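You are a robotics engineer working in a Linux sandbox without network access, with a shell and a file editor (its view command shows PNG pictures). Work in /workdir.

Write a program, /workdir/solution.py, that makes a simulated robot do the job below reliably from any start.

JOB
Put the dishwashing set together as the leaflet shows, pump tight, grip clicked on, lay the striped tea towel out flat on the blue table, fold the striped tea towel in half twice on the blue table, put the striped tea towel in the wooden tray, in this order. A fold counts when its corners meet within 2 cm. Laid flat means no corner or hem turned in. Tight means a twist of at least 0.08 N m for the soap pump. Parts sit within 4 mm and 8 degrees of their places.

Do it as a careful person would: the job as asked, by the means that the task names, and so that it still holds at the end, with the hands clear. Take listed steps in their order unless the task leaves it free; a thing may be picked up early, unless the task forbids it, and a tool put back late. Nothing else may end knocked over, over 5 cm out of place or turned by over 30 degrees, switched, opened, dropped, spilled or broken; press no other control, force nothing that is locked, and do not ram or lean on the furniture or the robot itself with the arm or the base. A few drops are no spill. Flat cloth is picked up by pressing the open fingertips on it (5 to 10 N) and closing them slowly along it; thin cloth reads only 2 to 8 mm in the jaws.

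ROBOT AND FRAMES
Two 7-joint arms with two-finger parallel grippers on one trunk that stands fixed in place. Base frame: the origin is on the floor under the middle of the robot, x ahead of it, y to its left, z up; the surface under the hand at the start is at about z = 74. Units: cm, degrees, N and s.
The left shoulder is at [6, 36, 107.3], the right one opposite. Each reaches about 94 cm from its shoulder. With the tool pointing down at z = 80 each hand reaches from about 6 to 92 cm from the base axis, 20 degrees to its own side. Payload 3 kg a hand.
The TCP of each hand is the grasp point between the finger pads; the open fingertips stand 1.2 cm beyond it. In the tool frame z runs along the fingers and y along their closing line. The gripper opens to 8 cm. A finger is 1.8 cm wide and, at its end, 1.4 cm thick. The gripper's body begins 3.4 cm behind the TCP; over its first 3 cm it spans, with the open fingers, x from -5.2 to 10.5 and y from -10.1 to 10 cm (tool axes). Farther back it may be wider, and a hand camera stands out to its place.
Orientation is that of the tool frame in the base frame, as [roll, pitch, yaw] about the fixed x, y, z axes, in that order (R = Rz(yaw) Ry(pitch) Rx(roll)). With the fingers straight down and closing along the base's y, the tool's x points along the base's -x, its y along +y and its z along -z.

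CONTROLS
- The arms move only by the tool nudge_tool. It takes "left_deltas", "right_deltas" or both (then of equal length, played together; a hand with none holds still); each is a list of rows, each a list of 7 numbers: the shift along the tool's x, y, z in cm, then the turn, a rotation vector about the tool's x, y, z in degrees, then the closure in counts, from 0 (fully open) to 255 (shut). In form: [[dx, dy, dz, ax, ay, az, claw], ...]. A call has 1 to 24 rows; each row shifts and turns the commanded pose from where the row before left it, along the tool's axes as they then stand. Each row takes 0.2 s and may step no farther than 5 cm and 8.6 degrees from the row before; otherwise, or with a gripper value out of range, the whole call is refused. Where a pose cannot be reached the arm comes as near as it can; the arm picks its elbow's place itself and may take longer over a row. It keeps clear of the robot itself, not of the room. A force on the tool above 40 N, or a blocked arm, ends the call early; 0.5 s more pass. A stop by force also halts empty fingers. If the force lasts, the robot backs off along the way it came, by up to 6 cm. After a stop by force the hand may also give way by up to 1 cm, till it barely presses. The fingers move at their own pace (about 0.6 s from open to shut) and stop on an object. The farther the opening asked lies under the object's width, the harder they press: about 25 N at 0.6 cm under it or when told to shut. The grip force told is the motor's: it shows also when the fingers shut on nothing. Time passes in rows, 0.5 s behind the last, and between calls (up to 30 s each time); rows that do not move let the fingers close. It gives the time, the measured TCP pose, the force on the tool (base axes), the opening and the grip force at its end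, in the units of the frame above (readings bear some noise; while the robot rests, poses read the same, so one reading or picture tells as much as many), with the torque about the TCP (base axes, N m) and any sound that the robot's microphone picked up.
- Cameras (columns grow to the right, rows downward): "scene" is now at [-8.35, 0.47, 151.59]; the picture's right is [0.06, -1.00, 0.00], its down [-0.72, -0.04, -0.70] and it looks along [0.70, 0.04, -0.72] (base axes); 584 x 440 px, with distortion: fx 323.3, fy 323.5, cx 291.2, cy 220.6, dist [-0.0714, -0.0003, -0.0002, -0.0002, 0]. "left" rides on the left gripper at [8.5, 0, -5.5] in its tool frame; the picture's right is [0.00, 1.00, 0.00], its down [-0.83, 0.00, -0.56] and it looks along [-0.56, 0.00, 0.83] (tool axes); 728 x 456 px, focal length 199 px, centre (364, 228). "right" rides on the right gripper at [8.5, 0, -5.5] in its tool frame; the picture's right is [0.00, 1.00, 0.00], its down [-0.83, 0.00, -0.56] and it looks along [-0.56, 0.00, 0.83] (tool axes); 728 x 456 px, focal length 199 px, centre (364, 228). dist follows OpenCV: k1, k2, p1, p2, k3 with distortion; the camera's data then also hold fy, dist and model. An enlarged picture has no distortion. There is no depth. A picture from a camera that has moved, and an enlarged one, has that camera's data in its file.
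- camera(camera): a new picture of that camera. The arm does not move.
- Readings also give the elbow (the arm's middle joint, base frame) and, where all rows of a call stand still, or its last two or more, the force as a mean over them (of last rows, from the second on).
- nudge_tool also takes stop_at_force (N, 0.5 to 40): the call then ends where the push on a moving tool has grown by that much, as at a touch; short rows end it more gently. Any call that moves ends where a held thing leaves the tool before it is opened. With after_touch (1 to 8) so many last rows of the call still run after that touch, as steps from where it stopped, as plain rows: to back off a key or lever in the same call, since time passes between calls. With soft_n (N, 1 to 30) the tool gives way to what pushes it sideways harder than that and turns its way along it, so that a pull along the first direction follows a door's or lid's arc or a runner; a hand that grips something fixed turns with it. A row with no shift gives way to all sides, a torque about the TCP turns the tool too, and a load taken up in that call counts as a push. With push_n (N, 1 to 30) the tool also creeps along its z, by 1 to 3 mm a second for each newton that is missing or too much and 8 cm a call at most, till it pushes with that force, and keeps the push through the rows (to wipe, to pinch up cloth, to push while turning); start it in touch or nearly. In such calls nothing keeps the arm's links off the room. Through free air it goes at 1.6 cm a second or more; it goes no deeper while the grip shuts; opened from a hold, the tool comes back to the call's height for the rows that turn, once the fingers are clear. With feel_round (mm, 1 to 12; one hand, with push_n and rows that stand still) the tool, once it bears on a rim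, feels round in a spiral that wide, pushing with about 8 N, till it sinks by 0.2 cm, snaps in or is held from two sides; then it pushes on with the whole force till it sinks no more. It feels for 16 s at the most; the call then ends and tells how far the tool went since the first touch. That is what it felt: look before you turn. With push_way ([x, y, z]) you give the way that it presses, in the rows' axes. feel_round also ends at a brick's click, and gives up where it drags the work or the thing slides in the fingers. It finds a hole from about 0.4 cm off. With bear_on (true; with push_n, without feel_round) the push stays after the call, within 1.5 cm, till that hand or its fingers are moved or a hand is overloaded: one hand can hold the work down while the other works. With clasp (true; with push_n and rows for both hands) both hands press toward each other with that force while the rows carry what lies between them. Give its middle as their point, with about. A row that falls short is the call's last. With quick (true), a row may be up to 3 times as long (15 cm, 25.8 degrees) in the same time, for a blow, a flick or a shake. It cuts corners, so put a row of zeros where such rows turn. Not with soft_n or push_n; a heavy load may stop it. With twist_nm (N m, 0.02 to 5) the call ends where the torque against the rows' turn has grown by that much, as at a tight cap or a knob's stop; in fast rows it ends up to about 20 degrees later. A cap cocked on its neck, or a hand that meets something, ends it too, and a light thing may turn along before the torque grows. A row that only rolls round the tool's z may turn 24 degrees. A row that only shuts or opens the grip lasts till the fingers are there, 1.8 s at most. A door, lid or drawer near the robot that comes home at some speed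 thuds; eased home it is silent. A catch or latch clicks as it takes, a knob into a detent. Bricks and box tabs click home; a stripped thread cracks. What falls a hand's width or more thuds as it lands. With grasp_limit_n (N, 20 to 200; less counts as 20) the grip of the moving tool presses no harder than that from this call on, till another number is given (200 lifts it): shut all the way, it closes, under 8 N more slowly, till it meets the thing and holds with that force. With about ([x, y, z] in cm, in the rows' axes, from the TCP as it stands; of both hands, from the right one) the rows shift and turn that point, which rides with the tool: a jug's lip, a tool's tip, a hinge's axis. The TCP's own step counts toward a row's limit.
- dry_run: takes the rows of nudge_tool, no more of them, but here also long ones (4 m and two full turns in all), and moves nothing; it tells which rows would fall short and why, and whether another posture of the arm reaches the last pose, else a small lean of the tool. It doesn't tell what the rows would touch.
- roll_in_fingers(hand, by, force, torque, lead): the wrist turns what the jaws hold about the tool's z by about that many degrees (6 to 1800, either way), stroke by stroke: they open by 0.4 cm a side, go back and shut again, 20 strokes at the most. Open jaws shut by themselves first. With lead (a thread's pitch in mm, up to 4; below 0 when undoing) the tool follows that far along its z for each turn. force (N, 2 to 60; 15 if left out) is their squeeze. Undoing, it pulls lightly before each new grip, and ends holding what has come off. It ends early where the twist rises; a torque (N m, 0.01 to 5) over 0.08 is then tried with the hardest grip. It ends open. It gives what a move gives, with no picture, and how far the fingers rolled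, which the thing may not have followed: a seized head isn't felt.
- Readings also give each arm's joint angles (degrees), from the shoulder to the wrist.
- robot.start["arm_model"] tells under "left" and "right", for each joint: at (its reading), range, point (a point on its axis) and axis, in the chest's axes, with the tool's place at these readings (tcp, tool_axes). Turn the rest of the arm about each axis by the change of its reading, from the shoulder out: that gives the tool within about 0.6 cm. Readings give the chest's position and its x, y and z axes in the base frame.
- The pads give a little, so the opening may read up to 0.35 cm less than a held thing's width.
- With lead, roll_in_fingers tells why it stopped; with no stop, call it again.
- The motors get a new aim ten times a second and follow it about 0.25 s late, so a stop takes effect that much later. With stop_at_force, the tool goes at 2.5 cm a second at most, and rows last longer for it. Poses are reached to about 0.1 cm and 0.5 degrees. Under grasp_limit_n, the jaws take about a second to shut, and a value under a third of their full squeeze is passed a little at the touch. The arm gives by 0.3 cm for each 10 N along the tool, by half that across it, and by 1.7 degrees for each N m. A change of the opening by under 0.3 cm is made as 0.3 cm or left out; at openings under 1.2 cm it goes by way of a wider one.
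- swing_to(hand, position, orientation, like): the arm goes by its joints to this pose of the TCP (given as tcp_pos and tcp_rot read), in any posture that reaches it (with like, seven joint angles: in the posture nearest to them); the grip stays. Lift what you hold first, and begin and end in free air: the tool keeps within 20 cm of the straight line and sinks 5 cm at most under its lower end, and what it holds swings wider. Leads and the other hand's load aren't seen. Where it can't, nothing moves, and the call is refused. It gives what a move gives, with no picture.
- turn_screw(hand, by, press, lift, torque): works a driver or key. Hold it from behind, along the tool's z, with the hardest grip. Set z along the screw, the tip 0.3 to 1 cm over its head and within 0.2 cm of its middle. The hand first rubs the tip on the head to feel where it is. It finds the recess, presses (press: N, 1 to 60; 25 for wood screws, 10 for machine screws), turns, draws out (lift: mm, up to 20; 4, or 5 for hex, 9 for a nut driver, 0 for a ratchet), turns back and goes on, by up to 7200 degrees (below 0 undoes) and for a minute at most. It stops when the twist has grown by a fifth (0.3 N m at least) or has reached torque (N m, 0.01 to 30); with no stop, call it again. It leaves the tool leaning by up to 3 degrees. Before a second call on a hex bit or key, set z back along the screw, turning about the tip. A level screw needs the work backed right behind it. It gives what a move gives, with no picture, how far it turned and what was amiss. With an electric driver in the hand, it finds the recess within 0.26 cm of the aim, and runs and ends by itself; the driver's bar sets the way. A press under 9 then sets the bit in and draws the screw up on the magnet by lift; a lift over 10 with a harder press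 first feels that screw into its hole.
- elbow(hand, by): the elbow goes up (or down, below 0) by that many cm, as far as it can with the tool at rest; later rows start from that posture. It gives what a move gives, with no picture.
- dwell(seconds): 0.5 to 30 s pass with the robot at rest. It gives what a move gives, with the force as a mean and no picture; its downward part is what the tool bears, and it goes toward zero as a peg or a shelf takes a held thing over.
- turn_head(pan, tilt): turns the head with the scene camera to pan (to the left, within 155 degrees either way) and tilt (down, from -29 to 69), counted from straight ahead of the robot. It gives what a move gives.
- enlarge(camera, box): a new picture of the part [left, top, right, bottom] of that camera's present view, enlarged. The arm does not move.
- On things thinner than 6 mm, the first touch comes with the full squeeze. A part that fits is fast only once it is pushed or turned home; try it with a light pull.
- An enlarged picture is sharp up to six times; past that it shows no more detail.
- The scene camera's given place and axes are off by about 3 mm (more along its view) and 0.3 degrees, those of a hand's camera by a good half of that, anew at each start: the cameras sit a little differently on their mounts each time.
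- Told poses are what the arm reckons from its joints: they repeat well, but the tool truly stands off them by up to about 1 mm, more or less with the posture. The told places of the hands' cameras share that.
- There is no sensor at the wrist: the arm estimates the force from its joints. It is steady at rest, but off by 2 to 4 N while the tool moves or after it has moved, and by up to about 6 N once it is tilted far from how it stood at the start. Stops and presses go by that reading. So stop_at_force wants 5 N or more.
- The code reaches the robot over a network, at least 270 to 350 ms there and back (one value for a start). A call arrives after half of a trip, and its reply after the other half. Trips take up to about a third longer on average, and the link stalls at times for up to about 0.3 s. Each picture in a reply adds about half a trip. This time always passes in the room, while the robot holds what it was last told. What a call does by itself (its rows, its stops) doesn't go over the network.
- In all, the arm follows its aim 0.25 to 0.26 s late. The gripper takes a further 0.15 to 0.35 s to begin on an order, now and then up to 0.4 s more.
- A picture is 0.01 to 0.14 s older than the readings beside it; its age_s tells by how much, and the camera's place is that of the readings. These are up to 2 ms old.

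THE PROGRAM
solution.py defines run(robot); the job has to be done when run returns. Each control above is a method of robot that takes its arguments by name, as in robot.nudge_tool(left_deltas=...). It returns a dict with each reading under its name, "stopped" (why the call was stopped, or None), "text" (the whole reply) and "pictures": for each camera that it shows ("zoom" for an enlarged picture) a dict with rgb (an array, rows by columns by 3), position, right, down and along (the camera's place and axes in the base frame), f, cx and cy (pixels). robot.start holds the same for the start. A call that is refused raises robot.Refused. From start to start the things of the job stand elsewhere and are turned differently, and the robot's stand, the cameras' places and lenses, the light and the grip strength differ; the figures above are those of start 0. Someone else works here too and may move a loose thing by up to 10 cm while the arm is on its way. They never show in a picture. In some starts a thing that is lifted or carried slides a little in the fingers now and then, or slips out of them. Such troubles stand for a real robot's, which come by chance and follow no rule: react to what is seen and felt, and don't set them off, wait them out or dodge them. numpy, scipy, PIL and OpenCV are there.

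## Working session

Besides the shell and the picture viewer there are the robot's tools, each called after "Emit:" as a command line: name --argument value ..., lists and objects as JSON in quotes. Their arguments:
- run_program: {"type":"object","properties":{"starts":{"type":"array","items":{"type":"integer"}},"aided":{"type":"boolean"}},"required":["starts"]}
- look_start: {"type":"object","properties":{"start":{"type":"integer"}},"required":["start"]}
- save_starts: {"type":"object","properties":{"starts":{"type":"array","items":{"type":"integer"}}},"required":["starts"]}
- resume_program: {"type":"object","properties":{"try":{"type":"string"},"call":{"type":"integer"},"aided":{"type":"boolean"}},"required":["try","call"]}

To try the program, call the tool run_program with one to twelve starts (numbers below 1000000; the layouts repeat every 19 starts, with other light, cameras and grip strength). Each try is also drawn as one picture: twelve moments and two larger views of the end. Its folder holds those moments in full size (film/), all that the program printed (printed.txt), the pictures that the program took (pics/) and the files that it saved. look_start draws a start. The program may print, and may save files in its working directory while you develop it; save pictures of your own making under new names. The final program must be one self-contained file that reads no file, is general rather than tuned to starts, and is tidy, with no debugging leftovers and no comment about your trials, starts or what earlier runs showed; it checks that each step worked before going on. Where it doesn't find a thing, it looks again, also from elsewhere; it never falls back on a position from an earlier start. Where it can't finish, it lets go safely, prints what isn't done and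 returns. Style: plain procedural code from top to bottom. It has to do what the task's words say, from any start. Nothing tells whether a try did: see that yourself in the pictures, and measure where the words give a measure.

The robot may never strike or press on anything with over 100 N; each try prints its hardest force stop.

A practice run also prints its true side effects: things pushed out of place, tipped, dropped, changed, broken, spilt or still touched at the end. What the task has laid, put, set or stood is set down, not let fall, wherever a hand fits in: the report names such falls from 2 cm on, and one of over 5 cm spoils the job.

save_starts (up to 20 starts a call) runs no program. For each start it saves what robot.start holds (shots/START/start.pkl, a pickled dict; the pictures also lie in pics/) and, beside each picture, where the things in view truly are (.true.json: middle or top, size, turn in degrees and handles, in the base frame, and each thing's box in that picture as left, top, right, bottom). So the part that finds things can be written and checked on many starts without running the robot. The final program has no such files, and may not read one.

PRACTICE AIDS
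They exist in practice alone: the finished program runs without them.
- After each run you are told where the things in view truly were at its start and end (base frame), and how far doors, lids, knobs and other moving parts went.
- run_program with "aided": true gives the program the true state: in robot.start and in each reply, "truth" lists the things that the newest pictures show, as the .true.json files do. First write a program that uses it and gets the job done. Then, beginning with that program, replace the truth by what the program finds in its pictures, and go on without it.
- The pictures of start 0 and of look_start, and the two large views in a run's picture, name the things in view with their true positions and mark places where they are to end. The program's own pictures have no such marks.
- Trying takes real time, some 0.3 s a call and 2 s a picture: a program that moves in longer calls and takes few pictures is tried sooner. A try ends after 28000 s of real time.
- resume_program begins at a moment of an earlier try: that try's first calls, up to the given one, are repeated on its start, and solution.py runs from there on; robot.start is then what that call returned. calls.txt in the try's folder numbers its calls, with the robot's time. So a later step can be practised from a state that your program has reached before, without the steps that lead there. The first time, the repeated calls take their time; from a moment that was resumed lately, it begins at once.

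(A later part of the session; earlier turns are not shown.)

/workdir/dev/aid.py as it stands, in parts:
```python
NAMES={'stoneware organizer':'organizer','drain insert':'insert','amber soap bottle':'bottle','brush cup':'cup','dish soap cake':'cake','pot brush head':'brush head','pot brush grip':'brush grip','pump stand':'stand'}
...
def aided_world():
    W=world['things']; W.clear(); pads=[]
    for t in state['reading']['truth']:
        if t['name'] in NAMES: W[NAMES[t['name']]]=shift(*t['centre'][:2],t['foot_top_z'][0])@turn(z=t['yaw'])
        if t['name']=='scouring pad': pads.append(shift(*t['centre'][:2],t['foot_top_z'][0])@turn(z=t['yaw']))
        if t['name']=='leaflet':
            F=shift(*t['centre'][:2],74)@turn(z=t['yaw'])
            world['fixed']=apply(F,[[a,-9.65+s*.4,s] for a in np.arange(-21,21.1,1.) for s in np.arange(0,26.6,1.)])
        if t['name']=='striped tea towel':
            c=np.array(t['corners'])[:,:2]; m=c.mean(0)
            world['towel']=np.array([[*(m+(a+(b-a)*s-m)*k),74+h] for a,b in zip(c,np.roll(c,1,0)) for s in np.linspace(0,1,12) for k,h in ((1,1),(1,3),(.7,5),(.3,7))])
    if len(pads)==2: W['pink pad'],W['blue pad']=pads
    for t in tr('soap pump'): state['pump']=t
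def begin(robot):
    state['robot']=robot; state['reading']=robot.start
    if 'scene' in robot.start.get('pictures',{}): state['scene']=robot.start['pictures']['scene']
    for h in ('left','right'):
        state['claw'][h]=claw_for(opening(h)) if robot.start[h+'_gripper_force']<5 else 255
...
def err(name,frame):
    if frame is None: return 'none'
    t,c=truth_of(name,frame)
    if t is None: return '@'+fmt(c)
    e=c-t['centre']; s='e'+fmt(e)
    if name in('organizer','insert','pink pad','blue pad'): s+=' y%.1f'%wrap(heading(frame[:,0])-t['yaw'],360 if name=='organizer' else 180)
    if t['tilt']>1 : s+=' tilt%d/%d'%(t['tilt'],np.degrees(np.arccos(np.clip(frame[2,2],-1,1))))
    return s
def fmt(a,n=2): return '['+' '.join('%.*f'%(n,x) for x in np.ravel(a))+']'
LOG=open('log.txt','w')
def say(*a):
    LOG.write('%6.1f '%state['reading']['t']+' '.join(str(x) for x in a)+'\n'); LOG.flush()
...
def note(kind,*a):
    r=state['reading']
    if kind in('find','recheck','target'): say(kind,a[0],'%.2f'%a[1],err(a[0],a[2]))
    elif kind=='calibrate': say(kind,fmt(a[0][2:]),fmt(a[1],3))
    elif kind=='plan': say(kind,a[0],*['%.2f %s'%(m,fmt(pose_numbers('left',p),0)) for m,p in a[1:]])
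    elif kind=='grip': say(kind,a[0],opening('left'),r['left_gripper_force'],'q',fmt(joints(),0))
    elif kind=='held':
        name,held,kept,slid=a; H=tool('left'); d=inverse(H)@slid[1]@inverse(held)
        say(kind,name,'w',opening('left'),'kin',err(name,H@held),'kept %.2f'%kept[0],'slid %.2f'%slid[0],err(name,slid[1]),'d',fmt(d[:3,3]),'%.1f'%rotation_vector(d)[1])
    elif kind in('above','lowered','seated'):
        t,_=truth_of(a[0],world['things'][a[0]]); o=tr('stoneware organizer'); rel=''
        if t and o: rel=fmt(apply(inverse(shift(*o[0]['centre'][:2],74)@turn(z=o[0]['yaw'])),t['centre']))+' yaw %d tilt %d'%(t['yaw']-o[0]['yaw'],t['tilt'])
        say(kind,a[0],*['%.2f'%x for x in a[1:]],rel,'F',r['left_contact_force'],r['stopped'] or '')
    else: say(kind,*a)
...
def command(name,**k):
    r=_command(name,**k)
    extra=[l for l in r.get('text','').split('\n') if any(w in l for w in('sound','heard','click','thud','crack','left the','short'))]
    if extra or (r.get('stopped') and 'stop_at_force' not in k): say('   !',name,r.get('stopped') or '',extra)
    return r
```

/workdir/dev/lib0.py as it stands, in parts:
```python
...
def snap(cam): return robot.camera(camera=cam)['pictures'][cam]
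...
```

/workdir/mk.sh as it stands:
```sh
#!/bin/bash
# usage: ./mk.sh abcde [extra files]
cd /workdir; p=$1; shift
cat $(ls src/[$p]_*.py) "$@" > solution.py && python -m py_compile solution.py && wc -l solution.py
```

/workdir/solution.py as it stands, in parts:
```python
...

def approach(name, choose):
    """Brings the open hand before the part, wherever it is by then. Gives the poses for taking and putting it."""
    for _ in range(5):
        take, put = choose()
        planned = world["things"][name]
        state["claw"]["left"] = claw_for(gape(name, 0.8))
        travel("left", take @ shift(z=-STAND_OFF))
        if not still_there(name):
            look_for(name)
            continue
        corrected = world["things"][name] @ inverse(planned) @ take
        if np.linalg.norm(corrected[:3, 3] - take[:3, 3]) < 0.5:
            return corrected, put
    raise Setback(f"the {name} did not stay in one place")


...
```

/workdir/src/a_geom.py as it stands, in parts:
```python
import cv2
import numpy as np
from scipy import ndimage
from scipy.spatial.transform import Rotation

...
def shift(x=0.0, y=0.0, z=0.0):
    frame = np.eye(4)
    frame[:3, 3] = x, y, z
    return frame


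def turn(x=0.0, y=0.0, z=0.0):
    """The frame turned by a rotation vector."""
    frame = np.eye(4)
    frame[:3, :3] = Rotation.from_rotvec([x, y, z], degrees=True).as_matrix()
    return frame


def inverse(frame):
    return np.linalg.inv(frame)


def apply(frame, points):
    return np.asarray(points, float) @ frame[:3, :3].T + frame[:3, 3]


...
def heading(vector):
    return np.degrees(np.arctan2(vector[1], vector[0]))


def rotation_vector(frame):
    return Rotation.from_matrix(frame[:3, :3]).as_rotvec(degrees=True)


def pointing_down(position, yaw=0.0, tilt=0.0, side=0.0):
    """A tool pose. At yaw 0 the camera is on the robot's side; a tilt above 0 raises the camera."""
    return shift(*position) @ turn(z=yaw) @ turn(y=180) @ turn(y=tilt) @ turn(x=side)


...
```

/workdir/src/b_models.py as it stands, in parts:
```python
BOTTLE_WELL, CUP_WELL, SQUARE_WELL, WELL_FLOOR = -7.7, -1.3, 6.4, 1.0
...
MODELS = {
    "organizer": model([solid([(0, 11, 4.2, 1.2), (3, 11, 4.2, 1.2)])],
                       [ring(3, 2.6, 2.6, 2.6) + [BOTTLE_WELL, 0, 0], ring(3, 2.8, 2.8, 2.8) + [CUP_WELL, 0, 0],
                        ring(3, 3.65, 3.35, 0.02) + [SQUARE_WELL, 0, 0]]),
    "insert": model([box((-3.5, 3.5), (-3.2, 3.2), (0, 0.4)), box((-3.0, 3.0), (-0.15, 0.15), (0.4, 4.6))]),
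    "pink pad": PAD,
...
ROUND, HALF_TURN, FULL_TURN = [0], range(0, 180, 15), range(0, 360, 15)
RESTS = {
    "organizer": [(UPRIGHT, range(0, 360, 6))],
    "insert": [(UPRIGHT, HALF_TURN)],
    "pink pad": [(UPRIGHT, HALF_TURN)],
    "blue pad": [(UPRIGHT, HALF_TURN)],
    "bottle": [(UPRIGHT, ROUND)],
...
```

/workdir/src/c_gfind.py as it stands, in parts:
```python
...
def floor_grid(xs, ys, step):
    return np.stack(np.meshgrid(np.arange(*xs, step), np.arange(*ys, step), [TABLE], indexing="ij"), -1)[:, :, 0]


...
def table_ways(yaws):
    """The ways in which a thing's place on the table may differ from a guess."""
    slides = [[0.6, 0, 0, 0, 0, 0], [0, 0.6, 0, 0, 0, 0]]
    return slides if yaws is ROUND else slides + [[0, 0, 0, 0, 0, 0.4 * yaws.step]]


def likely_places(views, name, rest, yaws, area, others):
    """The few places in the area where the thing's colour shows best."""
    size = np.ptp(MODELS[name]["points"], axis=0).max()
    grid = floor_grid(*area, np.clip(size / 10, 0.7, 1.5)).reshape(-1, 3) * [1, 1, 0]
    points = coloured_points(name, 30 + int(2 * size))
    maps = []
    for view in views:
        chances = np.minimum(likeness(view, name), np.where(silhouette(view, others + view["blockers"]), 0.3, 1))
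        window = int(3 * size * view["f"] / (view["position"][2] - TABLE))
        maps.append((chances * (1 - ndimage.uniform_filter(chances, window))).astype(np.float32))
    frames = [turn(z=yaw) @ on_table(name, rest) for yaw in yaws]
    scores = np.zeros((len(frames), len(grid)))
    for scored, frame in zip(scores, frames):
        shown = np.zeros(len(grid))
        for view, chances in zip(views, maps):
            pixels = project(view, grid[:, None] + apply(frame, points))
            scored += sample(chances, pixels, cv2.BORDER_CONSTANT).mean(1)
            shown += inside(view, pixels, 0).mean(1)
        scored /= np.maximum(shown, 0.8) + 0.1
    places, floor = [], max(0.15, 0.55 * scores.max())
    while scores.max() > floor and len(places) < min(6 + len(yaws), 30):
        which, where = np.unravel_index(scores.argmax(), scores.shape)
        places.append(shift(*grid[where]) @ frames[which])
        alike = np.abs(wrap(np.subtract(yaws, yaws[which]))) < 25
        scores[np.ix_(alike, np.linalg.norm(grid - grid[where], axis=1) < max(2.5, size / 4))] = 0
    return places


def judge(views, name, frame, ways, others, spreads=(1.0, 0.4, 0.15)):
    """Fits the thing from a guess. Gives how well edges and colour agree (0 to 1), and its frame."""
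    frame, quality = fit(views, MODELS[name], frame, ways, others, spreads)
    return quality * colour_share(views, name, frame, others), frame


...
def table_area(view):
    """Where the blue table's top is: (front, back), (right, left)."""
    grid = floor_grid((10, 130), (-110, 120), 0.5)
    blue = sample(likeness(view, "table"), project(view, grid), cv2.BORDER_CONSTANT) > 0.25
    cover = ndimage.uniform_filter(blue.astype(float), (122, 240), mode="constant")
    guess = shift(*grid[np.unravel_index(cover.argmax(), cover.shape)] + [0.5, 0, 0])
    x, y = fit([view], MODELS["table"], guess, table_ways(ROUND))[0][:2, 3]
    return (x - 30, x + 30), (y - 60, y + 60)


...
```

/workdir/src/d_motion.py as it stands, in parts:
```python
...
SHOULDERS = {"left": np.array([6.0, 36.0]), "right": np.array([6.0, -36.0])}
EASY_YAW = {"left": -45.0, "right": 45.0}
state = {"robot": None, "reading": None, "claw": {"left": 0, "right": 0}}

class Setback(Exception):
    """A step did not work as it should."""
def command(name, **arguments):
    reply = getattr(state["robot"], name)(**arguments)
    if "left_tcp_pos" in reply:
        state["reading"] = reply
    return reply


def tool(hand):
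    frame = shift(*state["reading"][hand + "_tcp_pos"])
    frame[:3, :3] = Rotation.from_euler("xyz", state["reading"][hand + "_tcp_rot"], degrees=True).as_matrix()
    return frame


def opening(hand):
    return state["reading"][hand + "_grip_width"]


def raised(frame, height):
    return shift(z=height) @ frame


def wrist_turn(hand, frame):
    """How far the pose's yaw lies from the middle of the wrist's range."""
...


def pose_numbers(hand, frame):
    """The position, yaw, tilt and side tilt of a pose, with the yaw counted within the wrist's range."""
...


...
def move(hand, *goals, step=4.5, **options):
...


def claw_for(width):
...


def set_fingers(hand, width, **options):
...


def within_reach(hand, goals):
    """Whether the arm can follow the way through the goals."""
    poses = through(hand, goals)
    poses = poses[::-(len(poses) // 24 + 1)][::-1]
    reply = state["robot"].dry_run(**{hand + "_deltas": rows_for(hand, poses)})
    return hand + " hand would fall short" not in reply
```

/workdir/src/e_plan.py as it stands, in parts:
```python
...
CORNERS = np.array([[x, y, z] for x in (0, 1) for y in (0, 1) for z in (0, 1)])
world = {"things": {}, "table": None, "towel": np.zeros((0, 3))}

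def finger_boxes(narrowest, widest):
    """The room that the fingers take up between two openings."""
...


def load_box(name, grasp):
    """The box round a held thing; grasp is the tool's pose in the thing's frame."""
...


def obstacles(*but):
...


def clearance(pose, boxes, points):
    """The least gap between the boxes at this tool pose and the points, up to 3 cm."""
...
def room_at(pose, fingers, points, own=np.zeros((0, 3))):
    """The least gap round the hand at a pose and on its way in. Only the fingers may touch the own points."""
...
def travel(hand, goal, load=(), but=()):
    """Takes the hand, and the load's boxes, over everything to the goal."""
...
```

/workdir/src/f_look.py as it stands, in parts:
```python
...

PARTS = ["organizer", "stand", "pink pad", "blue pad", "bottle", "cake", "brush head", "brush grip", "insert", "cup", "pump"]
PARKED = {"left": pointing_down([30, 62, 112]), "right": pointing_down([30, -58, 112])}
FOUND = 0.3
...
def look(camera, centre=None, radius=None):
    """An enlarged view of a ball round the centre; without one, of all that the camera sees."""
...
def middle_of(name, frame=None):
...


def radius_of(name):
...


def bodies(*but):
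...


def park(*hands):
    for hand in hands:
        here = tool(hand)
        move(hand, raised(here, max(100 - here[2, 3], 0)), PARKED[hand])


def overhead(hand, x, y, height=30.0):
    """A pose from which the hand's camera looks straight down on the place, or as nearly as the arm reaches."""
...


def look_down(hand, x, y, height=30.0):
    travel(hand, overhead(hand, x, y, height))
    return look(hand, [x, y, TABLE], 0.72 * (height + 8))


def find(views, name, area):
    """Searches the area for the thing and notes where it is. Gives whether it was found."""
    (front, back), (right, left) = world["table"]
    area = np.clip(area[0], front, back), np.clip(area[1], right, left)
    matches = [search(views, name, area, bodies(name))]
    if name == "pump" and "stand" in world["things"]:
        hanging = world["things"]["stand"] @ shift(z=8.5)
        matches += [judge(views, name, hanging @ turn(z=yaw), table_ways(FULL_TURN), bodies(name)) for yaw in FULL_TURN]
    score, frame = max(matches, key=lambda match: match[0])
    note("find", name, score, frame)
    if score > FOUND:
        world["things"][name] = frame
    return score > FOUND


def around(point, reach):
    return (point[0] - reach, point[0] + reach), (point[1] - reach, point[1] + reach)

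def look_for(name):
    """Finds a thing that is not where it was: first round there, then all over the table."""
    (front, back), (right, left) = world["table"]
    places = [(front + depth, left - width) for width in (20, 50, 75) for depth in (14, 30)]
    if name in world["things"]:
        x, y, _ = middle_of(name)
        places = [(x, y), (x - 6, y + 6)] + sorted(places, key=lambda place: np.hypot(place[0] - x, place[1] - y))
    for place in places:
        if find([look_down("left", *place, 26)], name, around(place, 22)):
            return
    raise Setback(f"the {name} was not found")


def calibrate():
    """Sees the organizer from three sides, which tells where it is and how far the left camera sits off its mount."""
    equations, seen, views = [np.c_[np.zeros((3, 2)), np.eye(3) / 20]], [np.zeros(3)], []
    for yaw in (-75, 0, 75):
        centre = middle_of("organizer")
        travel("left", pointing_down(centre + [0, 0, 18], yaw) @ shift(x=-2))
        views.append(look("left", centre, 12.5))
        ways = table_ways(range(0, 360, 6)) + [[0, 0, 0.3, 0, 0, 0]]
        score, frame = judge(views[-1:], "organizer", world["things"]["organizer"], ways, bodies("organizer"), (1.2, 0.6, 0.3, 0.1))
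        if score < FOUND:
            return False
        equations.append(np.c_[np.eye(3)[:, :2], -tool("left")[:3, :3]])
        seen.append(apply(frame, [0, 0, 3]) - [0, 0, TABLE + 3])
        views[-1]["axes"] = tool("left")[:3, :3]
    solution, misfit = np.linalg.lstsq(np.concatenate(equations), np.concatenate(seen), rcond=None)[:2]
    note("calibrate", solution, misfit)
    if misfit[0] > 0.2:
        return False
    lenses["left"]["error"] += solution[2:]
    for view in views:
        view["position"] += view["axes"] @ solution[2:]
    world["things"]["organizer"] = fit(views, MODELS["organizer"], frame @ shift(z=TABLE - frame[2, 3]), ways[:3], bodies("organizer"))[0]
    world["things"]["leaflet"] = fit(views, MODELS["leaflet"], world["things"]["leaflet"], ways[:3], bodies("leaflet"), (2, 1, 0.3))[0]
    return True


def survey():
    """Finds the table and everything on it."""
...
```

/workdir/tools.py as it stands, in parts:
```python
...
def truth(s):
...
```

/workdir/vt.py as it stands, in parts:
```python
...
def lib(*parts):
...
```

View /workdir/v.png

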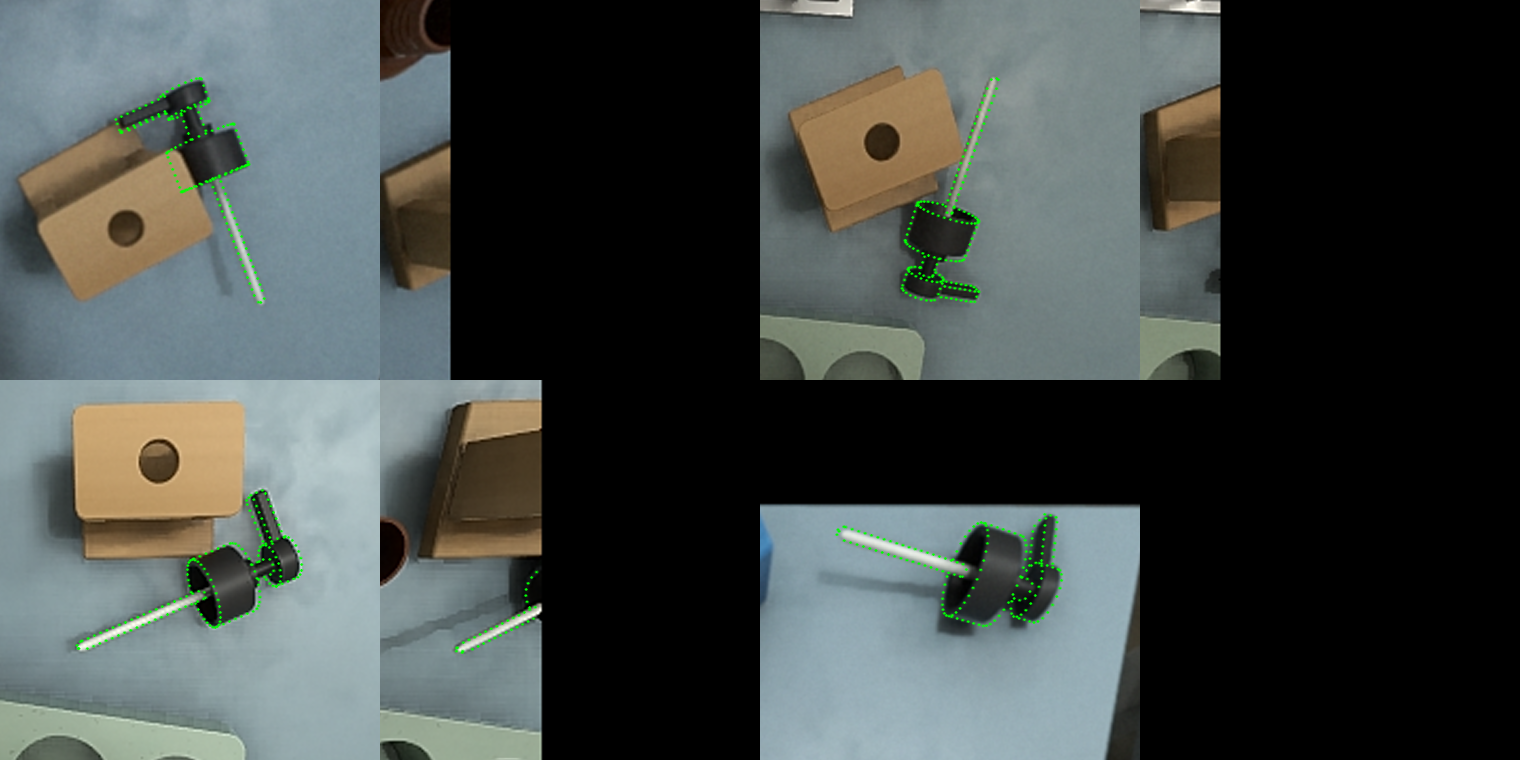

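```bash
cd /workdir && cat > src/g_take.py <<'E'
# ---------------------------------------------------------------- taking and carrying parts (left hand)

ANY_YAW = range(0, 360, 10)
STAND_OFF = 7.0

# A way to hold a part: the heights of the grasp point in its frame, its width there, the tool's yaws and tilts in
# its frame, and the opening that the fingers are told to shut to.
Hold = namedtuple("Hold", "part heights width yaws tilts shut", defaults=[0.0])
HOLDS = {hold.part: hold for hold in [
    Hold("insert", (3.7, 4.6), 0.3, (0, 180), (0, 15, -15, 30, -30)),
    Hold("pink pad", (4.3, 5.2), 6.4, (90, 270), (0, 15, -15, 30, -30), 5.1),
    Hold("blue pad", (4.3, 5.2), 6.4, (90, 270), (0, 15, -15, 30, -30), 5.1),
    Hold("bottle", (7.3,), 4.8, ANY_YAW, (0, 15, -15)),
    Hold("pump", (1.1,), 3.6, ANY_YAW, (-55, -62, -70, -78, 78, 70)),
    Hold("cup", (3.1,), 5.2, ANY_YAW, (0, 12, -12)),
    Hold("cake", (1.95,), 4.2, ANY_YAW, (0, 12, -12)),
    Hold("brush head", (3.3,), 4.0, ANY_YAW, (0, 15, -15)),
    Hold("brush grip", (2.9,), 3.6, ANY_YAW, (0, 15, -15))]}
PUMP_FROM_ABOVE = Hold("pump", (1.95,), 3.6, ANY_YAW, (0,))
PUMP_AS_IT_LIES = [Hold("pump", (1.1,), 3.6, ANY_YAW, (102, -102, 87, -87, 117, -117)),
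                   Hold("pump", (-3.0, -4.5, -6.0), 0.46, ANY_YAW, (102, -102, 117, -117, 132, -132))]


def gape(hold, margin):
    return min(hold.width + 2 * margin, 8.0)


def own_points(names):
    return np.concatenate([np.zeros((0, 3))] + [apply(world["things"][name], MODELS[name]["points"]) for name in names])


def grasp_kinds(hold):
    """The tool's poses in the part's frame. Those of one kind differ only by a turn that leaves the part alike."""
    return [[pointing_down([0, 0, height], yaw, tilt) for yaw in hold.yaws] for tilt in hold.tilts for height in hold.heights]


def spares_spout(hold, grasp):
    points = MODELS["pump"]["points"]
    return hold.part != "pump" or clearance(grasp, finger_boxes(hold.width, gape(hold, 0.8)), points[points[:, 2] > 3]) > 0.25


def roomy(poses, hold, margin, touched):
    """The tool poses that leave room round the hand, best first, each (merit, pose). The fingers may meet the touched things."""
    fingers = finger_boxes(hold.width, gape(hold, margin))
    points, own, rated = obstacles(hold.part, *touched), own_points(touched), []
    for pose in poses:
        if abs(wrist_turn("left", pose)) < 140 and pose[2, 2] < -0.15:
            room = room_at(pose, fingers, points, own)
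            if room > 0.25:
                rated.append((min(room, 1.3) - abs(wrist_turn("left", pose)) / 400 - 2 * abs(pose[2, 1]), pose))
    return sorted(rated, key=lambda option: -option[0])


def ways_to_take(hold, grasps, frame):
    return roomy([frame @ grasp for grasp in grasps if spares_spout(hold, grasp)], hold, 0.8, [])


def first_in_reach(rated):
    """The best of the rated poses that the arm can get to, or None."""
    for _, pose in rated[:8]:
        above = pose @ shift(z=-STAND_OFF)
        if within_reach("left", [raised(above, max(tool("left")[2, 3] - above[2, 3], 0)), above, pose]):
            return pose
    return None


def plan_carry(hold, frame, seat, under):
    """The tool poses for taking the part at the frame and for putting it on the seat, or None."""
    options = []
    for rank, grasps in enumerate(grasp_kinds(hold)):
        takes = ways_to_take(hold, grasps, frame)
        puts = takes and roomy([seat @ grasp for grasp in grasps], hold, 0.4, under)
        if puts:
            options.append((takes[0][0] + puts[0][0] - 0.1 * rank, takes, puts))
            if options[-1][0] > 1.8:
                break
    for merit, takes, puts in sorted(options, key=lambda option: -option[0]):
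        take, put = first_in_reach(takes), first_in_reach(puts)
        if take is not None and put is not None:
            note("plan", hold.part, merit, take, put)
            return take, put
    return None


def still_there(name):
    """Looks at a thing from where the left hand is, and notes its place exactly if it is about where it was."""
    view = look("left", middle_of(name), radius_of(name) + 1.5)
    frame = world["things"][name]
    score, frame = judge([view], name, frame, resting_ways(name, frame), bodies(name), (1.0, 0.5, 0.2, 0.1))
    note("recheck", name, score, frame)
    if score > FOUND:
        set_place(name, frame)
    return score > FOUND


def approach(hold, take):
    """Brings the open hand before the part. Gives the pose for taking it, as seen from there."""
    planned = world["things"][hold.part]
    state["claw"]["left"] = claw_for(gape(hold, 0.8))
    travel("left", take @ shift(z=-STAND_OFF))
    if not still_there(hold.part):
        raise Setback(f"the {hold.part} is not where it was")
    corrected = world["things"][hold.part] @ inverse(planned) @ take
    if np.linalg.norm(corrected[:3, 3] - take[:3, 3]) > 0.6:
        raise Setback(f"the {hold.part} lies a little aside")
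    return corrected


def holds_something(hand):
    return opening(hand) > 0.1 and state["reading"][hand + "_gripper_force"] > 4


def seen_in_hand(name, held):
    """How well, and where in the tool's frame, the part shows in the fingers: it may slide along the pads or turn."""
    hand = tool("left")
    frame, spin = hand @ held, hand[:3, 1] * 5
    ways = [[*0.3 * hand[:3, 0], 0, 0, 0], [*0.3 * hand[:3, 2], 0, 0, 0],
            [*np.cross(np.radians(spin), frame[:3, 3] - hand[:3, 3]), *spin]]
    view = look("left", middle_of(name, frame), radius_of(name) + 2)
    near = judge([view], name, frame, ways, [], (0.5, 0.2, 0.1))
    far = max((judge([view], name, frame, ways, [], (spread, 0.6, 0.25, 0.1)) for spread in (1, 2, 3, 4)), key=lambda match: match[0])
    score, frame = far if far[0] > near[0] + 0.06 else near
    return score, inverse(hand) @ frame


def grip_part(hold, take):
    """Goes in from the stand-off and shuts the fingers. Notes the part's frame in the tool's, as known and as seen."""
    move("left", take @ shift(z=-STAND_OFF + 1))
    if move("left", take, step=0.5, stop_at_force=10):
        move("left", tool("left") @ shift(z=-STAND_OFF))
        raise Setback(f"the hand met something on its way to the {hold.part}")
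    frame = world["things"][hold.part]
    held = inverse(tool("left")) @ frame
    held = shift(y=-apply(held @ inverse(frame), take[:3, 3])[1]) @ held
    width = set_fingers("left", hold.shut, grasp_limit_n=30)
    note("grip", hold.part)
    if not (holds_something("left") and (hold.shut or hold.width - 0.6) - 0.1 < width < hold.width + 0.3):
        let_go(hold, 0.8)
        raise Setback(f"the fingers shut to {width} cm on the {hold.part}")
    state.update(held=held, held_as_seen=seen_in_hand(hold.part, held)[1])


def allow_for_slide(name):
    """Looks whether the part has slid in the fingers since it was last seen there."""
    score, seen = seen_in_hand(name, state["held_as_seen"])
    slide = seen @ inverse(state["held_as_seen"])
    note("held", name, score, slide)
    if score > FOUND and (np.linalg.norm(slide[:3, 3]) > 0.25 or np.linalg.norm(rotation_vector(slide)) > 3):
        state.update(held=slide @ state["held"], held_as_seen=seen)
    world["things"][name] = tool("left") @ state["held"]


def let_go(hold, margin=0.4):
    start = tool("left")
    set_fingers("left", gape(hold, margin))
    move("left", start @ shift(z=-2), step=1.0)
    move("left", start @ shift(z=-STAND_OFF))


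def carry(name, goal):
    """Lifts the part and takes it over everything to the tool pose."""
    try:
        if not move("left", raised(tool("left"), 1.5), step=0.75):
            travel("left", goal, load_box(name, inverse(state["held"])), [name])
    finally:
        world["things"][name] = tool("left") @ state["held"]
    if not holds_something("left"):
        raise Setback(f"the {name} slipped out of the fingers")


def free_spots(name):
    """Places on the table within easy reach of the left hand, the roomiest first."""
    (front, _), (_, left) = world["table"]
    grid = floor_grid((front + 9, front + 34), (left - 85, left - 9), 3.0).reshape(-1, 3)
    room = cKDTree(obstacles(name)[:, :2]).query(grid[:, :2])[0]
    reach = np.linalg.norm(grid[:, :2] - SHOULDERS["left"], axis=1)
    order = np.argsort(np.maximum(np.abs(reach - 50) - 8, 0) / 3 - np.minimum(room, 14))
    return grid[order][room[order] > radius_of(name) + 1][:12]


def move_aside(name, suits):
    """Takes a part as it lies and lays it down where there is room, turned so that its new frame suits."""
    frame = world["things"][name]
    for hold in PUMP_AS_IT_LIES if name == "pump" else [HOLDS[name]._replace(tilts=(0, 15, -15, 30, -30, 45, -45))]:
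        take = first_in_reach(ways_to_take(hold, sum(grasp_kinds(hold), []), frame))
        for spot in [] if take is None else free_spots(name):
            for yaw in sorted(range(-180, 180, 30), key=abs):
                change = shift(*spot[:2]) @ turn(z=yaw) @ shift(*-middle_of(name)[:2])
                if suits(change @ frame) and first_in_reach(roomy([change @ take], hold, 0.8, [])) is not None:
                    note("aside", name, hold.width, fmt(pose_numbers("left", take), 0), fmt(spot, 0), yaw)
                    take = approach(hold, take)
                    grip_part(hold, take)
                    carry(name, raised(change @ take, 2))
                    move("left", raised(change @ take, 0.1), step=0.25, stop_at_force=6)
                    world["things"][name] = tool("left") @ state["held"]
                    let_go(hold, 0.8)
                    return
    raise Setback(f"the hand has no room to take the {name}")


E
cat > src/h_set.py <<'E'
# ---------------------------------------------------------------- the dishwashing set

# Each part's seat in the organizer's frame; the height of the rim that it has to pass; how far over its seat it is
# let go, where the fingers do not fit in with it or it has yet to be screwed down; and the things under it.
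Seat = namedtuple("Seat", "place rim over under")
SEATS = {
    "insert": Seat((SQUARE_WELL, 0, WELL_FLOOR), 3.0, 0.0, ["organizer"]),
    "pink pad": Seat((SQUARE_WELL, 1.7, WELL_FLOOR + 0.4), 5.6, 0.0, ["organizer", "insert"]),
    "blue pad": Seat((SQUARE_WELL, -1.7, WELL_FLOOR + 0.4), 6.4, 0.0, ["organizer", "insert"]),
    "bottle": Seat((BOTTLE_WELL, 0, WELL_FLOOR), 3.0, 0.0, ["organizer"]),
    "pump": Seat((BOTTLE_WELL, 0, WELL_FLOOR + 8.45), 18.2, 0.7, ["bottle"]),
    "cup": Seat((CUP_WELL, 0, WELL_FLOOR), 3.0, 0.25, ["organizer"]),
    "cake": Seat((CUP_WELL, 0, WELL_FLOOR + 0.4), 3.9, 1.8, ["organizer", "cup"]),
    "brush head": Seat((CUP_WELL, 0, WELL_FLOOR + 1.6), 3.9, 0.0, ["cup", "cake"]),
    "brush grip": Seat((CUP_WELL, 0, WELL_FLOOR + 5.2), 7.2, 0.0, ["brush head"]),
}
THREAD_PITCH, THREAD_TURNS = 0.3, 2


def seat_of(name):
    return world["things"]["organizer"] @ shift(*SEATS[name].place)


def hold_for(name, frame):
    return PUMP_FROM_ABOVE if name == "pump" and frame[2, 2] > 0.9 else HOLDS[name]


def plan_seating(name, frame):
    return plan_carry(hold_for(name, frame), frame, raised(seat_of(name), SEATS[name].over), SEATS[name].under)


def over_seat(name, put):
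    """The tool pose nearest to put in which the held part is in line with its seat, where it is let go."""
    seat = raised(seat_of(name), SEATS[name].over)
    yaw = heading((inverse(seat) @ put @ state["held"])[:2, 1]) - 90
    return seat @ turn(z=yaw if HOLDS[name].yaws is ANY_YAW else 180 * round(yaw / 180)) @ inverse(state["held"])


def check_organizer(name):
    """Sees from above the seat whether the organizer has stayed, and finds it anew if not. Gives whether it has."""
    view = look("left", apply(world["things"]["organizer"], [0, 0, 3]), 12.5)
    frame = world["things"]["organizer"]
    score, frame = judge([view], "organizer", frame, resting_ways("organizer", frame), bodies("organizer"), (0.6, 0.3, 0.1))
    note("target", "organizer", score, frame)
    if score > FOUND:
        set_place("organizer", frame)
    else:
        look_for("organizer", load_box(name, inverse(state["held"])), [name])
    return score > FOUND


def lower_on_seat(name, put):
    """Carries the held part over its seat and lowers it. It is still held then."""
    seat = SEATS[name]
    depth = seat.rim - seat.place[2] - seat.over
    for _ in range(4):
        carry(name, raised(over_seat(name, put), depth + 2.5))
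        allow_for_slide(name)
        if not check_organizer(name):
            continue
        goal = over_seat(name, put)
        move("left", raised(goal, depth + 0.8), step=1.0)
        move("left", raised(goal, depth + 0.4), step=0.4)
        note("above", name)
        move("left", raised(goal, 0.05), step=0.25, stop_at_force=6)
        short = tool("left")[2, 3] - goal[2, 3]
        world["things"][name] = tool("left") @ state["held"]
        note("lowered", name, short)
        if not holds_something("left"):
            raise Setback(f"the {name} slipped out of the fingers")
        if short < np.clip(depth / 2, 0.4, 1.1) or name == "brush grip":
            return
        move("left", raised(goal, depth + 1), step=1.0)
    raise Setback(f"the {name} did not go into its place")


def click_on():
    """Presses the held grip on to the brush head till it is heard to snap."""
    for force in (15, 22, 30):
        if "snap" not in state["heard"]:
            command("nudge_tool", left_deltas=[[0, 0, 0, 0, 0, 0, 255]] * 8, push_n=force, push_way=list(-tool("left")[2, :3]))
            note("lowered", "brush grip", 0)
    return "snap" in state["heard"]


def seen_on_seat(name):
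    """Looks down on the seat. Gives how well the part shows there, and its frame."""
    seat = seat_of(name) @ turn(z=heading((inverse(seat_of(name)) @ world["things"][name])[:2, 1]) - 90)
    top = middle_of(name, seat) * [1, 1, 0] + [0, 0, max(own_points(SEATS[name].under)[:, 2].max(), middle_of(name, seat)[2] + 3)]
    yaw = pose_numbers("left", tool("left"))[3]
    travel("left", pointing_down(top + [0, 0, 9], yaw) @ shift(x=-6.5))
    view = look("left", middle_of(name, seat), radius_of(name) + 2)
    ways = resting_ways(name, seat) + [[0, 0, 0.3, 0, 0, 0]]
    return judge([view], name, seat, ways, bodies(name, "organizer", "cup"), (1.0, 0.5, 0.2, 0.1))


def half_turn_grasp(spout):
    """The pose, on the pump's collar and clear of the spout, from which the wrist can turn half round."""
    grasps = [pointing_down(world["things"]["pump"][:3, 3] + [0, 0, 1.95], spout + side + skew)
              for side in (0, 180) for skew in (0, -15, 15, -28, 28)]
    return min(grasps, key=lambda grasp: max(abs(wrist_turn("left", grasp) - 90), 40))


def roll(angle, step, **options):
    count = int(np.ceil(abs(angle) / step))
    return command("nudge_tool", left_deltas=[[0, 0, 0, 0, 0, angle / count, state["claw"]["left"]]] * count, **options)


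def screw_pump():
    """Turns the pump down, pressing so that the bottle is held by its foot, and on till the spout points to the side."""
    pump = seen_on_seat("pump")[1]
    spout = heading(pump[:2, 1])
    world["things"]["pump"] = shift(*raised(seat_of("pump"), 0.6)[:3, 3]) @ turn(z=spout - 90)
    least = 360 * THREAD_TURNS + 120
    remaining, turned = least + (spout - least - heading(-seat_of("pump")[:2, 1]) - 8) % 360, 0
    state["claw"]["left"] = claw_for(5.6)
    travel("left", raised(half_turn_grasp(spout), 5.5))
    while turned < 360 * (THREAD_TURNS + 4):
        grasp = half_turn_grasp(spout)
        move("left", raised(grasp, 5.5))
        if move("left", grasp, step=0.5, stop_at_force=10):
            raise Setback("the hand met the pump's spout")
        if not 3.2 < set_fingers("left", 0, grasp_limit_n=60) < 3.9:
            raise Setback("the fingers missed the pump's collar")
        stroke = min(remaining, 180)
        command("nudge_tool", left_deltas=[[0, 0, 0, 0, 0, 0, 255]] * 3, push_n=10)
        roll(stroke, 7.6, push_n=10 if turned + stroke < 360 * THREAD_TURNS - 90 else 20)
        remaining, turned, spout = remaining - stroke, turned + stroke, spout - stroke
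        note("turned", turned, fmt(pose_numbers("left", tool("left"))), state["reading"]["left_ft_torque"])
        tight = remaining == 0 and twist_holds()
        remaining = remaining or 352
        grasp = tool("left")
        set_fingers("left", 5.6)
        move("left", raised(grasp, 5.5))
        down = THREAD_PITCH * max(THREAD_TURNS - turned / 360, 0)
        world["things"]["pump"] = shift(*raised(seat_of("pump"), down)[:3, 3]) @ turn(z=spout - 90)
        if tight:
            return
    raise Setback("the pump did not get tight")


def twist_holds():
    """Takes a fresh grip on the collar and tells whether the pump then stands a good twist."""
    set_fingers("left", 4.4)
    set_fingers("left", 0)
    command("nudge_tool", left_deltas=[[0, 0, 0, 0, 0, 0, 255]] * 3, push_n=25)
    stopped = roll(16, 1.5, push_n=25, twist_nm=0.14)["stopped"]
    note("twist", stopped)
    return "torque" in (stopped or "")


def seat_part(name):
    """Takes one part to its place, makes it fast and checks it."""
    plan = plan_seating(name, world["things"][name])
    if plan is None:
        move_aside(name, lambda frame: plan_seating(name, frame) is not None)
        look_for(name)
        plan = plan_seating(name, world["things"][name])
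        if plan is None:
            raise Setback(f"the hand has no room to take the {name} to its place")
    hold = hold_for(name, world["things"][name])
    grip_part(hold, approach(hold, plan[0]))
    state["heard"] = ""
    lower_on_seat(name, plan[1])
    fast = name != "brush grip" or click_on()
    let_go(hold, 0.8 if name == "pump" else 0.4)
    if not fast:
        raise Setback("the grip did not click on")
    if name == "pump":
        screw_pump()
    score, frame = seen_on_seat(name)
    note("verify", name, score, frame, frame[:3, 3] - seat_of(name)[:3, 3])
    world["things"][name] = seat_of(name) @ turn(z=heading((inverse(seat_of(name)) @ frame)[:2, 1]) - 90)
    world["seated"].append(name)
    note("seated", name)


def assemble():
    for name in SEATS:
        for attempt in range(5):
            try:
                if attempt:
                    look_for(name)
                seat_part(name)
                break
            except Setback as setback:
                note("SETBACK", setback)
                if holds_something("left"):
                    raise
        else:
            raise Setback(f"the {name} could not be put in its place")


E
python - <<'E'
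import re
def sub(f,a,b,n=1):
    s=open(f).read(); assert a in s,(f,a); open(f,'w').write(s.replace(a,b,n))
sub('src/a_geom.py','import cv2\n','from collections import namedtuple\n\nimport cv2\n')
sub('src/a_geom.py','from scipy.spatial.transform','from scipy.spatial import cKDTree\nfrom scipy.spatial.transform')
sub('src/e_plan.py','"towel": np.zeros((0, 3))}','"towel": np.zeros((0, 3)), "seated": []}')
sub('src/d_motion.py','"right": 0}}','"right": 0}, "heard": ""}')
sub('src/d_motion.py','        state["reading"] = reply\n','        state["reading"] = reply\n        state["heard"] += "".join(line for line in reply["text"].splitlines() if line.startswith("heard"))\n')
sub('src/c_gfind.py','def likely_places','''def resting_ways(name, frame):
    """The same for a thing at the frame. The pump may also have rolled."""
    upright_and_round = RESTS[name][0][1] is ROUND and frame[2, 2] > 0.9
    ways = table_ways(ROUND if upright_and_round else range(0, 360, 6) if name in ("organizer", "tray") else FULL_TURN)
    return ways + [[0, 0, 0, *8 * frame[:3, 2]]] if name == "pump" and frame[2, 2] < 0.9 else ways


def likely_places''')
sub('src/f_look.py','def park(','''def set_place(name, frame):
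    """Notes a thing's place. What sits in the organizer goes with it."""
    for part in world["seated"] if name == "organizer" else []:
        world["things"][part] = frame @ inverse(world["things"][name]) @ world["things"][part]
    world["things"][name] = frame


def park(''')
sub('src/f_look.py','''        world["things"][name] = frame
    return score > FOUND


def around''','''        set_place(name, frame)
    return score > FOUND


def around''')
sub('src/f_look.py','''def look_down(hand, x, y, height=30.0):
    travel(hand, overhead(hand, x, y, height))''','''def look_down(hand, x, y, height=30.0, load=(), but=()):
    travel(hand, overhead(hand, x, y, height), load, but)''')
sub('src/f_look.py','def look_for(name):','def look_for(name, load=(), but=()):')
sub('src/f_look.py','look_down("left", *place, 26)','look_down("left", *place, 26, load, but)')
sub('dev/aid.py',"elif kind=='plan': say(kind,a[0],*['%.2f %s'%(m,fmt(pose_numbers('left',p),0)) for m,p in a[1:]])","elif kind=='plan': say(kind,a[0],'%.2f'%a[1],*[fmt(pose_numbers('left',p),0) for p in a[2:]])\n    elif kind=='verify': say(kind,a[0],'%.2f'%a[1],err(a[0],a[2]),'off',fmt(a[3]))")
s=open('dev/aid.py').read()
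i=s.index("        name,held,kept,slid=a"); j=s.index("    elif kind in('above'")
s=s[:i]+"        name,score,d=a; H=tool('left'); say(kind,name,'w',opening('left'),'kin',err(name,H@state['held']),'%.2f'%score,'slide',fmt(d[:3,3]),'%.1f'%rotation_vector(d)[1])\n"+s[j:]
open('dev/aid.py','w').write(s)
E
cat > /tmp/t9.py <<'E'
import sys; sys.path.insert(0,'/workdir')
from vt import *
g=lib(*'abcdefgh')
exec(open('/workdir/dev/aid.py').read().replace("open('log.txt','w')","open('/tmp/log.txt','w')"),g); globals().update(g)
g['within_reach']=lambda h,goals: np.linalg.norm(apply(goals[-1],[0,0,-20])-[6,36,107.3])<79
g['tool']=lambda h: pointing_down([40,40,100])
out=[]
g['note']=lambda k,*a: out.append((k,a))
class Done(Exception): pass
def appr(*a): raise Done
g['approach']=appr
for s in map(int,sys.argv[1:]):
    tt=tools.truth(s); W=world['things']; W.clear(); pads=[]
    for t in tt:
        if t['name'] in NAMES and 'pump' != NAMES[t['name']]: W[NAMES[t['name']]]=shift(*t['centre'][:2],74)@turn(z=t['yaw'])
        if t['name']=='scouring pad': pads.append(shift(*t['centre'][:2],74)@turn(z=t['yaw']))
        if t['name']=='leaflet': W['leaflet']=shift(*t['centre'][:2],74)@turn(z=t['yaw']+90)@shift(x=-9.65)
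        if t['name']=='blue table': x,y=t['top'][:2]; world['table']=(x-30,x+30),(y-60,y+60)
        if t['name']=='striped tea towel':
            c=np.array(t['corners'])[:,:2]; m=c.mean(0)
            world['towel']=np.array([[*(m+(a+(b-a)*s-m)*k),74+h] for a,b in zip(c,np.roll(c,1,0)) for s in np.linspace(0,1,12) for k,h in ((1,1),(1,3),(.7,5),(.3,7))])
        if t['name']=='soap pump':
            F=turn(z=t['yaw']+{14:29,15:-38,17:-14}.get(s,-44))@RESTS['pump'][s==14][0] if t['tilt'] else turn(z=t['yaw']+180)
            W['pump']=shift(*(np.array(t['centre'])+([-.4,1.78,-.27] if s==14 else [0,0,.08])-F[:3,:3]@[0,.9,-1]))@F
    W['pink pad'],W['blue pad']=pads
    line=f'{s}:'; t0=time.time()
    for n in SEATS:
        out.clear(); p=plan_seating(n,W[n])
        if p is None:
            try: move_aside(n,lambda f: plan_seating(n,f) is not None)
            except Done: line+=f' [{n} aside {out[-1][1][1:]}]'
            except Setback: line+=f' [{n} STUCK]'
        else: line+=' %s %.1f'%(n.split()[-1][:4],out[-1][1][1])+(' t%.0f/%.0f s%.0f'%(pose_numbers('left',p[0])[4],pose_numbers('left',p[1])[4],pose_numbers('left',p[0])[5]) if abs(p[0][2,2])<.99 else '')
        W[n]=seat_of(n)@turn(z=180)
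    print(line,round(time.time()-t0),flush=True)
E
(python /tmp/t9.py 0 1 2 3 4 5 6 7 8 9 > /tmp/o1 2>&1 &) ; python /tmp/t9.py 10 11 12 13 14 15 16 17 18 > /tmp/o2 2>&1; sleep 5; cat /tmp/o1 /tmp/o2
```

```text
0: inse 2.4 pad 2.4 pad 1.1 t30/30 s-0 bott 2.6 pump 2.0 t47/-55 s5 cup 1.4 t12/12 s-0 cake 1.7 t12/12 s-0 head 1.9 t15/15 s-0 grip 2.1 2
1: inse 2.3 pad 2.1 pad 2.2 bott 2.6 [pump aside (0.46, '[62 46 77 -68 -15 4]', '[53 15 74]', 0)] cup 1.3 t12/12 s0 cake 1.7 t12/12 s-0 head 1.9 t15/15 s0 grip 2.1 4
2: inse 2.4 pad 1.9 pad 2.3 bott 2.6 pump 1.9 t47/-55 s5 cup 1.1 t12/12 s0 cake 1.7 t12/12 s-0 head 1.9 t15/15 s0 grip 2.1 3
3: inse 2.3 pad 2.4 pad 2.3 bott 2.6 pump 1.1 t32/-70 s4 cup 1.4 t-12/-12 s0 cake 1.9 head 1.9 grip 2.2 2
4: inse 2.0 t15/15 s0 pad 2.5 pad 2.4 bott 2.6 pump 1.7 t47/-55 s5 cup 1.3 t12/12 s-0 cake 1.6 t12/12 s-0 head 1.9 t15/15 s-0 grip 2.1 3
5: inse 2.2 pad 2.2 pad 2.2 bott 2.6 pump 2.1 cup 1.4 t12/12 s0 cake 1.7 t12/12 s0 head 1.9 t15/15 s-0 grip 2.1 2
6: inse 1.8 t15/15 s-0 pad 2.3 pad 2.1 bott 2.6 pump 1.8 t24/-78 s4 cup 1.4 t12/12 s0 cake 1.7 t12/12 s0 head 2.0 t15/15 s-0 grip 2.2 2
7: inse 2.3 pad 2.4 pad 2.1 t15/15 s-0 bott 2.6 pump 1.8 t24/-78 s4 cup 1.3 t12/12 s-0 cake 1.6 t12/12 s0 head 1.9 t15/15 s-0 grip 2.1 3
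8: inse 2.0 pad 1.8 pad 2.3 bott 2.6 [pump aside (3.6, '[45 10 76 -103 15 -4]', '[40 14 74]', 0)] cup 1.0 t-12/-12 s-0 cake 1.5 t12/12 s-0 head 1.7 t15/15 s-0 grip 2.2 3
9: inse 2.5 pad 2.3 pad 2.0 bott 2.6 [pump aside (0.46, '[62 7 78 -97 15 -4]', '[52 1 74]', -30)] cup 1.4 t-12/-12 s-0 cake 1.8 head 1.8 grip 2.1 3
10: inse 2.5 pad 2.4 pad 2.2 bott 2.6 pump 1.9 t47/-55 s5 cup 1.4 t12/12 s-0 cake 1.6 t12/12 s-0 head 2.0 t15/15 s0 grip 2.2 3
11: inse 1.7 t30/30 s-0 pad 1.9 pad 1.9 t15/15 s-0 bott 2.6 pump 1.9 t47/-55 s5 cup 1.1 t-12/-12 s-0 cake 1.5 t12/12 s0 head 1.8 t15/15 s-0 grip 2.1 3
12: inse 1.9 [pink pad STUCK] pad 1.9 bott 2.6 pump 2.0 t47/-55 s5 cup 1.4 t12/12 s0 cake 1.6 t12/12 s-0 head 1.9 t15/15 s-0 grip 2.2 3
13: [insert aside (0.3, '[65 30 79 71 30 -0]', '[54 1 74]', -30)] pad 1.1 t15/15 s-0 pad 2.4 bott 2.6 pump 1.7 t24/-78 s4 cup 1.3 t12/12 s0 cake 1.5 t12/12 s-0 head 1.8 t15/15 s-0 grip 2.1 3
14: [insert aside (0.3, '[46 24 79 10 45 -0]', '[43 16 74]', 0)] pad 2.2 pad 2.4 bott 2.6 [pump aside (0.46, '[55 55 78 21 15 4]', '[34 55 74]', 0)] cup 1.4 t12/12 s-0 cake 1.6 t12/12 s-0 head 1.9 t15/15 s-0 grip 2.2 3
15: inse 2.4 pad 0.7 t-30/-30 s0 pad 2.3 bott 2.5 [pump aside (0.46, '[52 47 78 -18 -29 -7]', '[53 5 74]', 0)] cup 1.3 t12/12 s-0 cake 1.7 t12/12 s-0 head 1.9 t15/15 s-0 grip 2.1 3
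16: inse 2.4 pad 2.2 pad 2.3 bott 2.6 [pump aside (0.46, '[65 30 78 35 15 -4]', '[44 -14 74]', 0)] cup 1.4 t12/12 s-0 cake 1.5 t12/12 s-0 head 2.0 t15/15 s-0 grip 2.1 4
17: inse 1.9 t15/15 s-0 pad 2.0 pad 2.1 t15/15 s-0 bott 2.6 [pump aside (0.46, '[50 37 78 -51 26 -26]', '[52 2 74]', -30)] cup 1.3 t12/12 s-0 cake 1.6 t12/12 s-0 head 1.8 t15/15 s-0 grip 2.1 4
18: inse 1.8 t30/30 s-0 pad 1.2 t-30/-30 s-0 pad 2.4 bott 2.6 [pump aside (0.46, '[49 6 77 -10 0 3]', '[49 45 74]', 0)] cup 1.3 t12/12 s0 cake 1.6 t12/12 s-0 head 1.9 t15/15 s-0 grip 2.1 3
```

```bash
cd /workdir && python - <<'E'
def sub(f,a,b,n=1):
    s=open(f).read(); assert a in s,(f,a); open(f,'w').write(s.replace(a,b,n))
sub('src/g_take.py','''PUMP_AS_IT_LIES = [Hold("pump", (1.1,), 3.6, ANY_YAW, (102, -102, 87, -87, 117, -117)),
                   Hold("pump", (-3.0, -4.5, -6.0), 0.46, ANY_YAW, (102, -102, 117, -117, 132, -132))]
''','''
# Further ways to hold the parts, good enough for moving them to where there is more room.
SPARE_HOLDS = [hold._replace(tilts=(0, 15, -15, 30, -30, 45, -45)) for hold in HOLDS.values() if hold.part != "pump"] + [
    Hold("pump", (1.1,), 3.6, ANY_YAW, (102, -102, 87, -87, 117, -117)),
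    Hold("pump", (-3.0, -4.5, -6.0), 0.46, ANY_YAW, (102, -102, 117, -117, 132, -132)),
    Hold("pink pad", (4.3, 5.2), 2.5, (0, 180), (0, 15, -15, 30, -30), 1.5),
    Hold("blue pad", (4.3, 5.2), 2.5, (0, 180), (0, 15, -15, 30, -30), 1.5)]
''')
sub('src/g_take.py','''    for hold in PUMP_AS_IT_LIES if name == "pump" else [HOLDS[name]._replace(tilts=(0, 15, -15, 30, -30, 45, -45))]:
''','''    for hold in [hold for hold in SPARE_HOLDS if hold.part == name]:
''')
sub('src/g_take.py','''turned so that its new frame suits."""''','''turned so that its new frame suits. Gives whether it could."""''')
sub('src/g_take.py','''                    return
    raise Setback(f"the hand has no room to take the {name}")
''','''                    return True
    return False
''')
sub('src/h_set.py','''def seat_part(name):
    """Takes one part to its place, makes it fast and checks it."""
    plan = plan_seating(name, world["things"][name])
    if plan is None:
        move_aside(name, lambda frame: plan_seating(name, frame) is not None)
        look_for(name)
        plan = plan_seating(name, world["things"][name])
        if plan is None:
            raise Setback(f"the hand has no room to take the {name} to its place")
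''','''def make_room(name):
    """Moves the part to where the hand can take it properly, or else moves a neighbour out of the way."""
    loose = [part for part in SEATS if part not in world["seated"]]
    for part in sorted(loose, key=lambda part: np.linalg.norm(middle_of(part) - middle_of(name))):
        if move_aside(part, lambda frame: part != name or plan_seating(name, frame) is not None):
            look_for(part)
            return
    raise Setback(f"the hand has no room to take the {name} to its place")


def seat_part(name):
    """Takes one part to its place, makes it fast and checks it."""
    for _ in range(4):
        plan = plan_seating(name, world["things"][name])
        if plan:
            break
        make_room(name)
    else:
        raise Setback(f"the hand has no room to take the {name} to its place")
''')
sub('/tmp/t9.py',"try: move_aside(n,lambda f: plan_seating(n,f) is not None)","try: make_room(n)")
sub('/tmp/t9.py',"aside {out[-1][1][1:]}","aside {out[-1][1]}")
E
python /tmp/t9.py 12
cat > dev/e6.py <<'E'
def run(robot):
    begin(robot)
    try:
        survey(); assemble()
    except Setback as e: say('GAVE UP',e)
    look('left',middle_of('organizer'),14)
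    park('left'); look('scene',middle_of('organizer'),14)
E
./mk.sh a-h dev/aid.py dev/e6.py
```

```text
12: inse 1.9 [pink pad aside ('pink pad', 2.5, '[37 24 79 0 15 -0]', '[48 5 74]', 0)] pad 1.9 bott 2.6 pump 2.0 t47/-55 s5 cup 1.4 t12/12 s0 cake 1.6 t12/12 s-0 head 1.9 t15/15 s-0 grip 2.2 3
1293 solution.py
```

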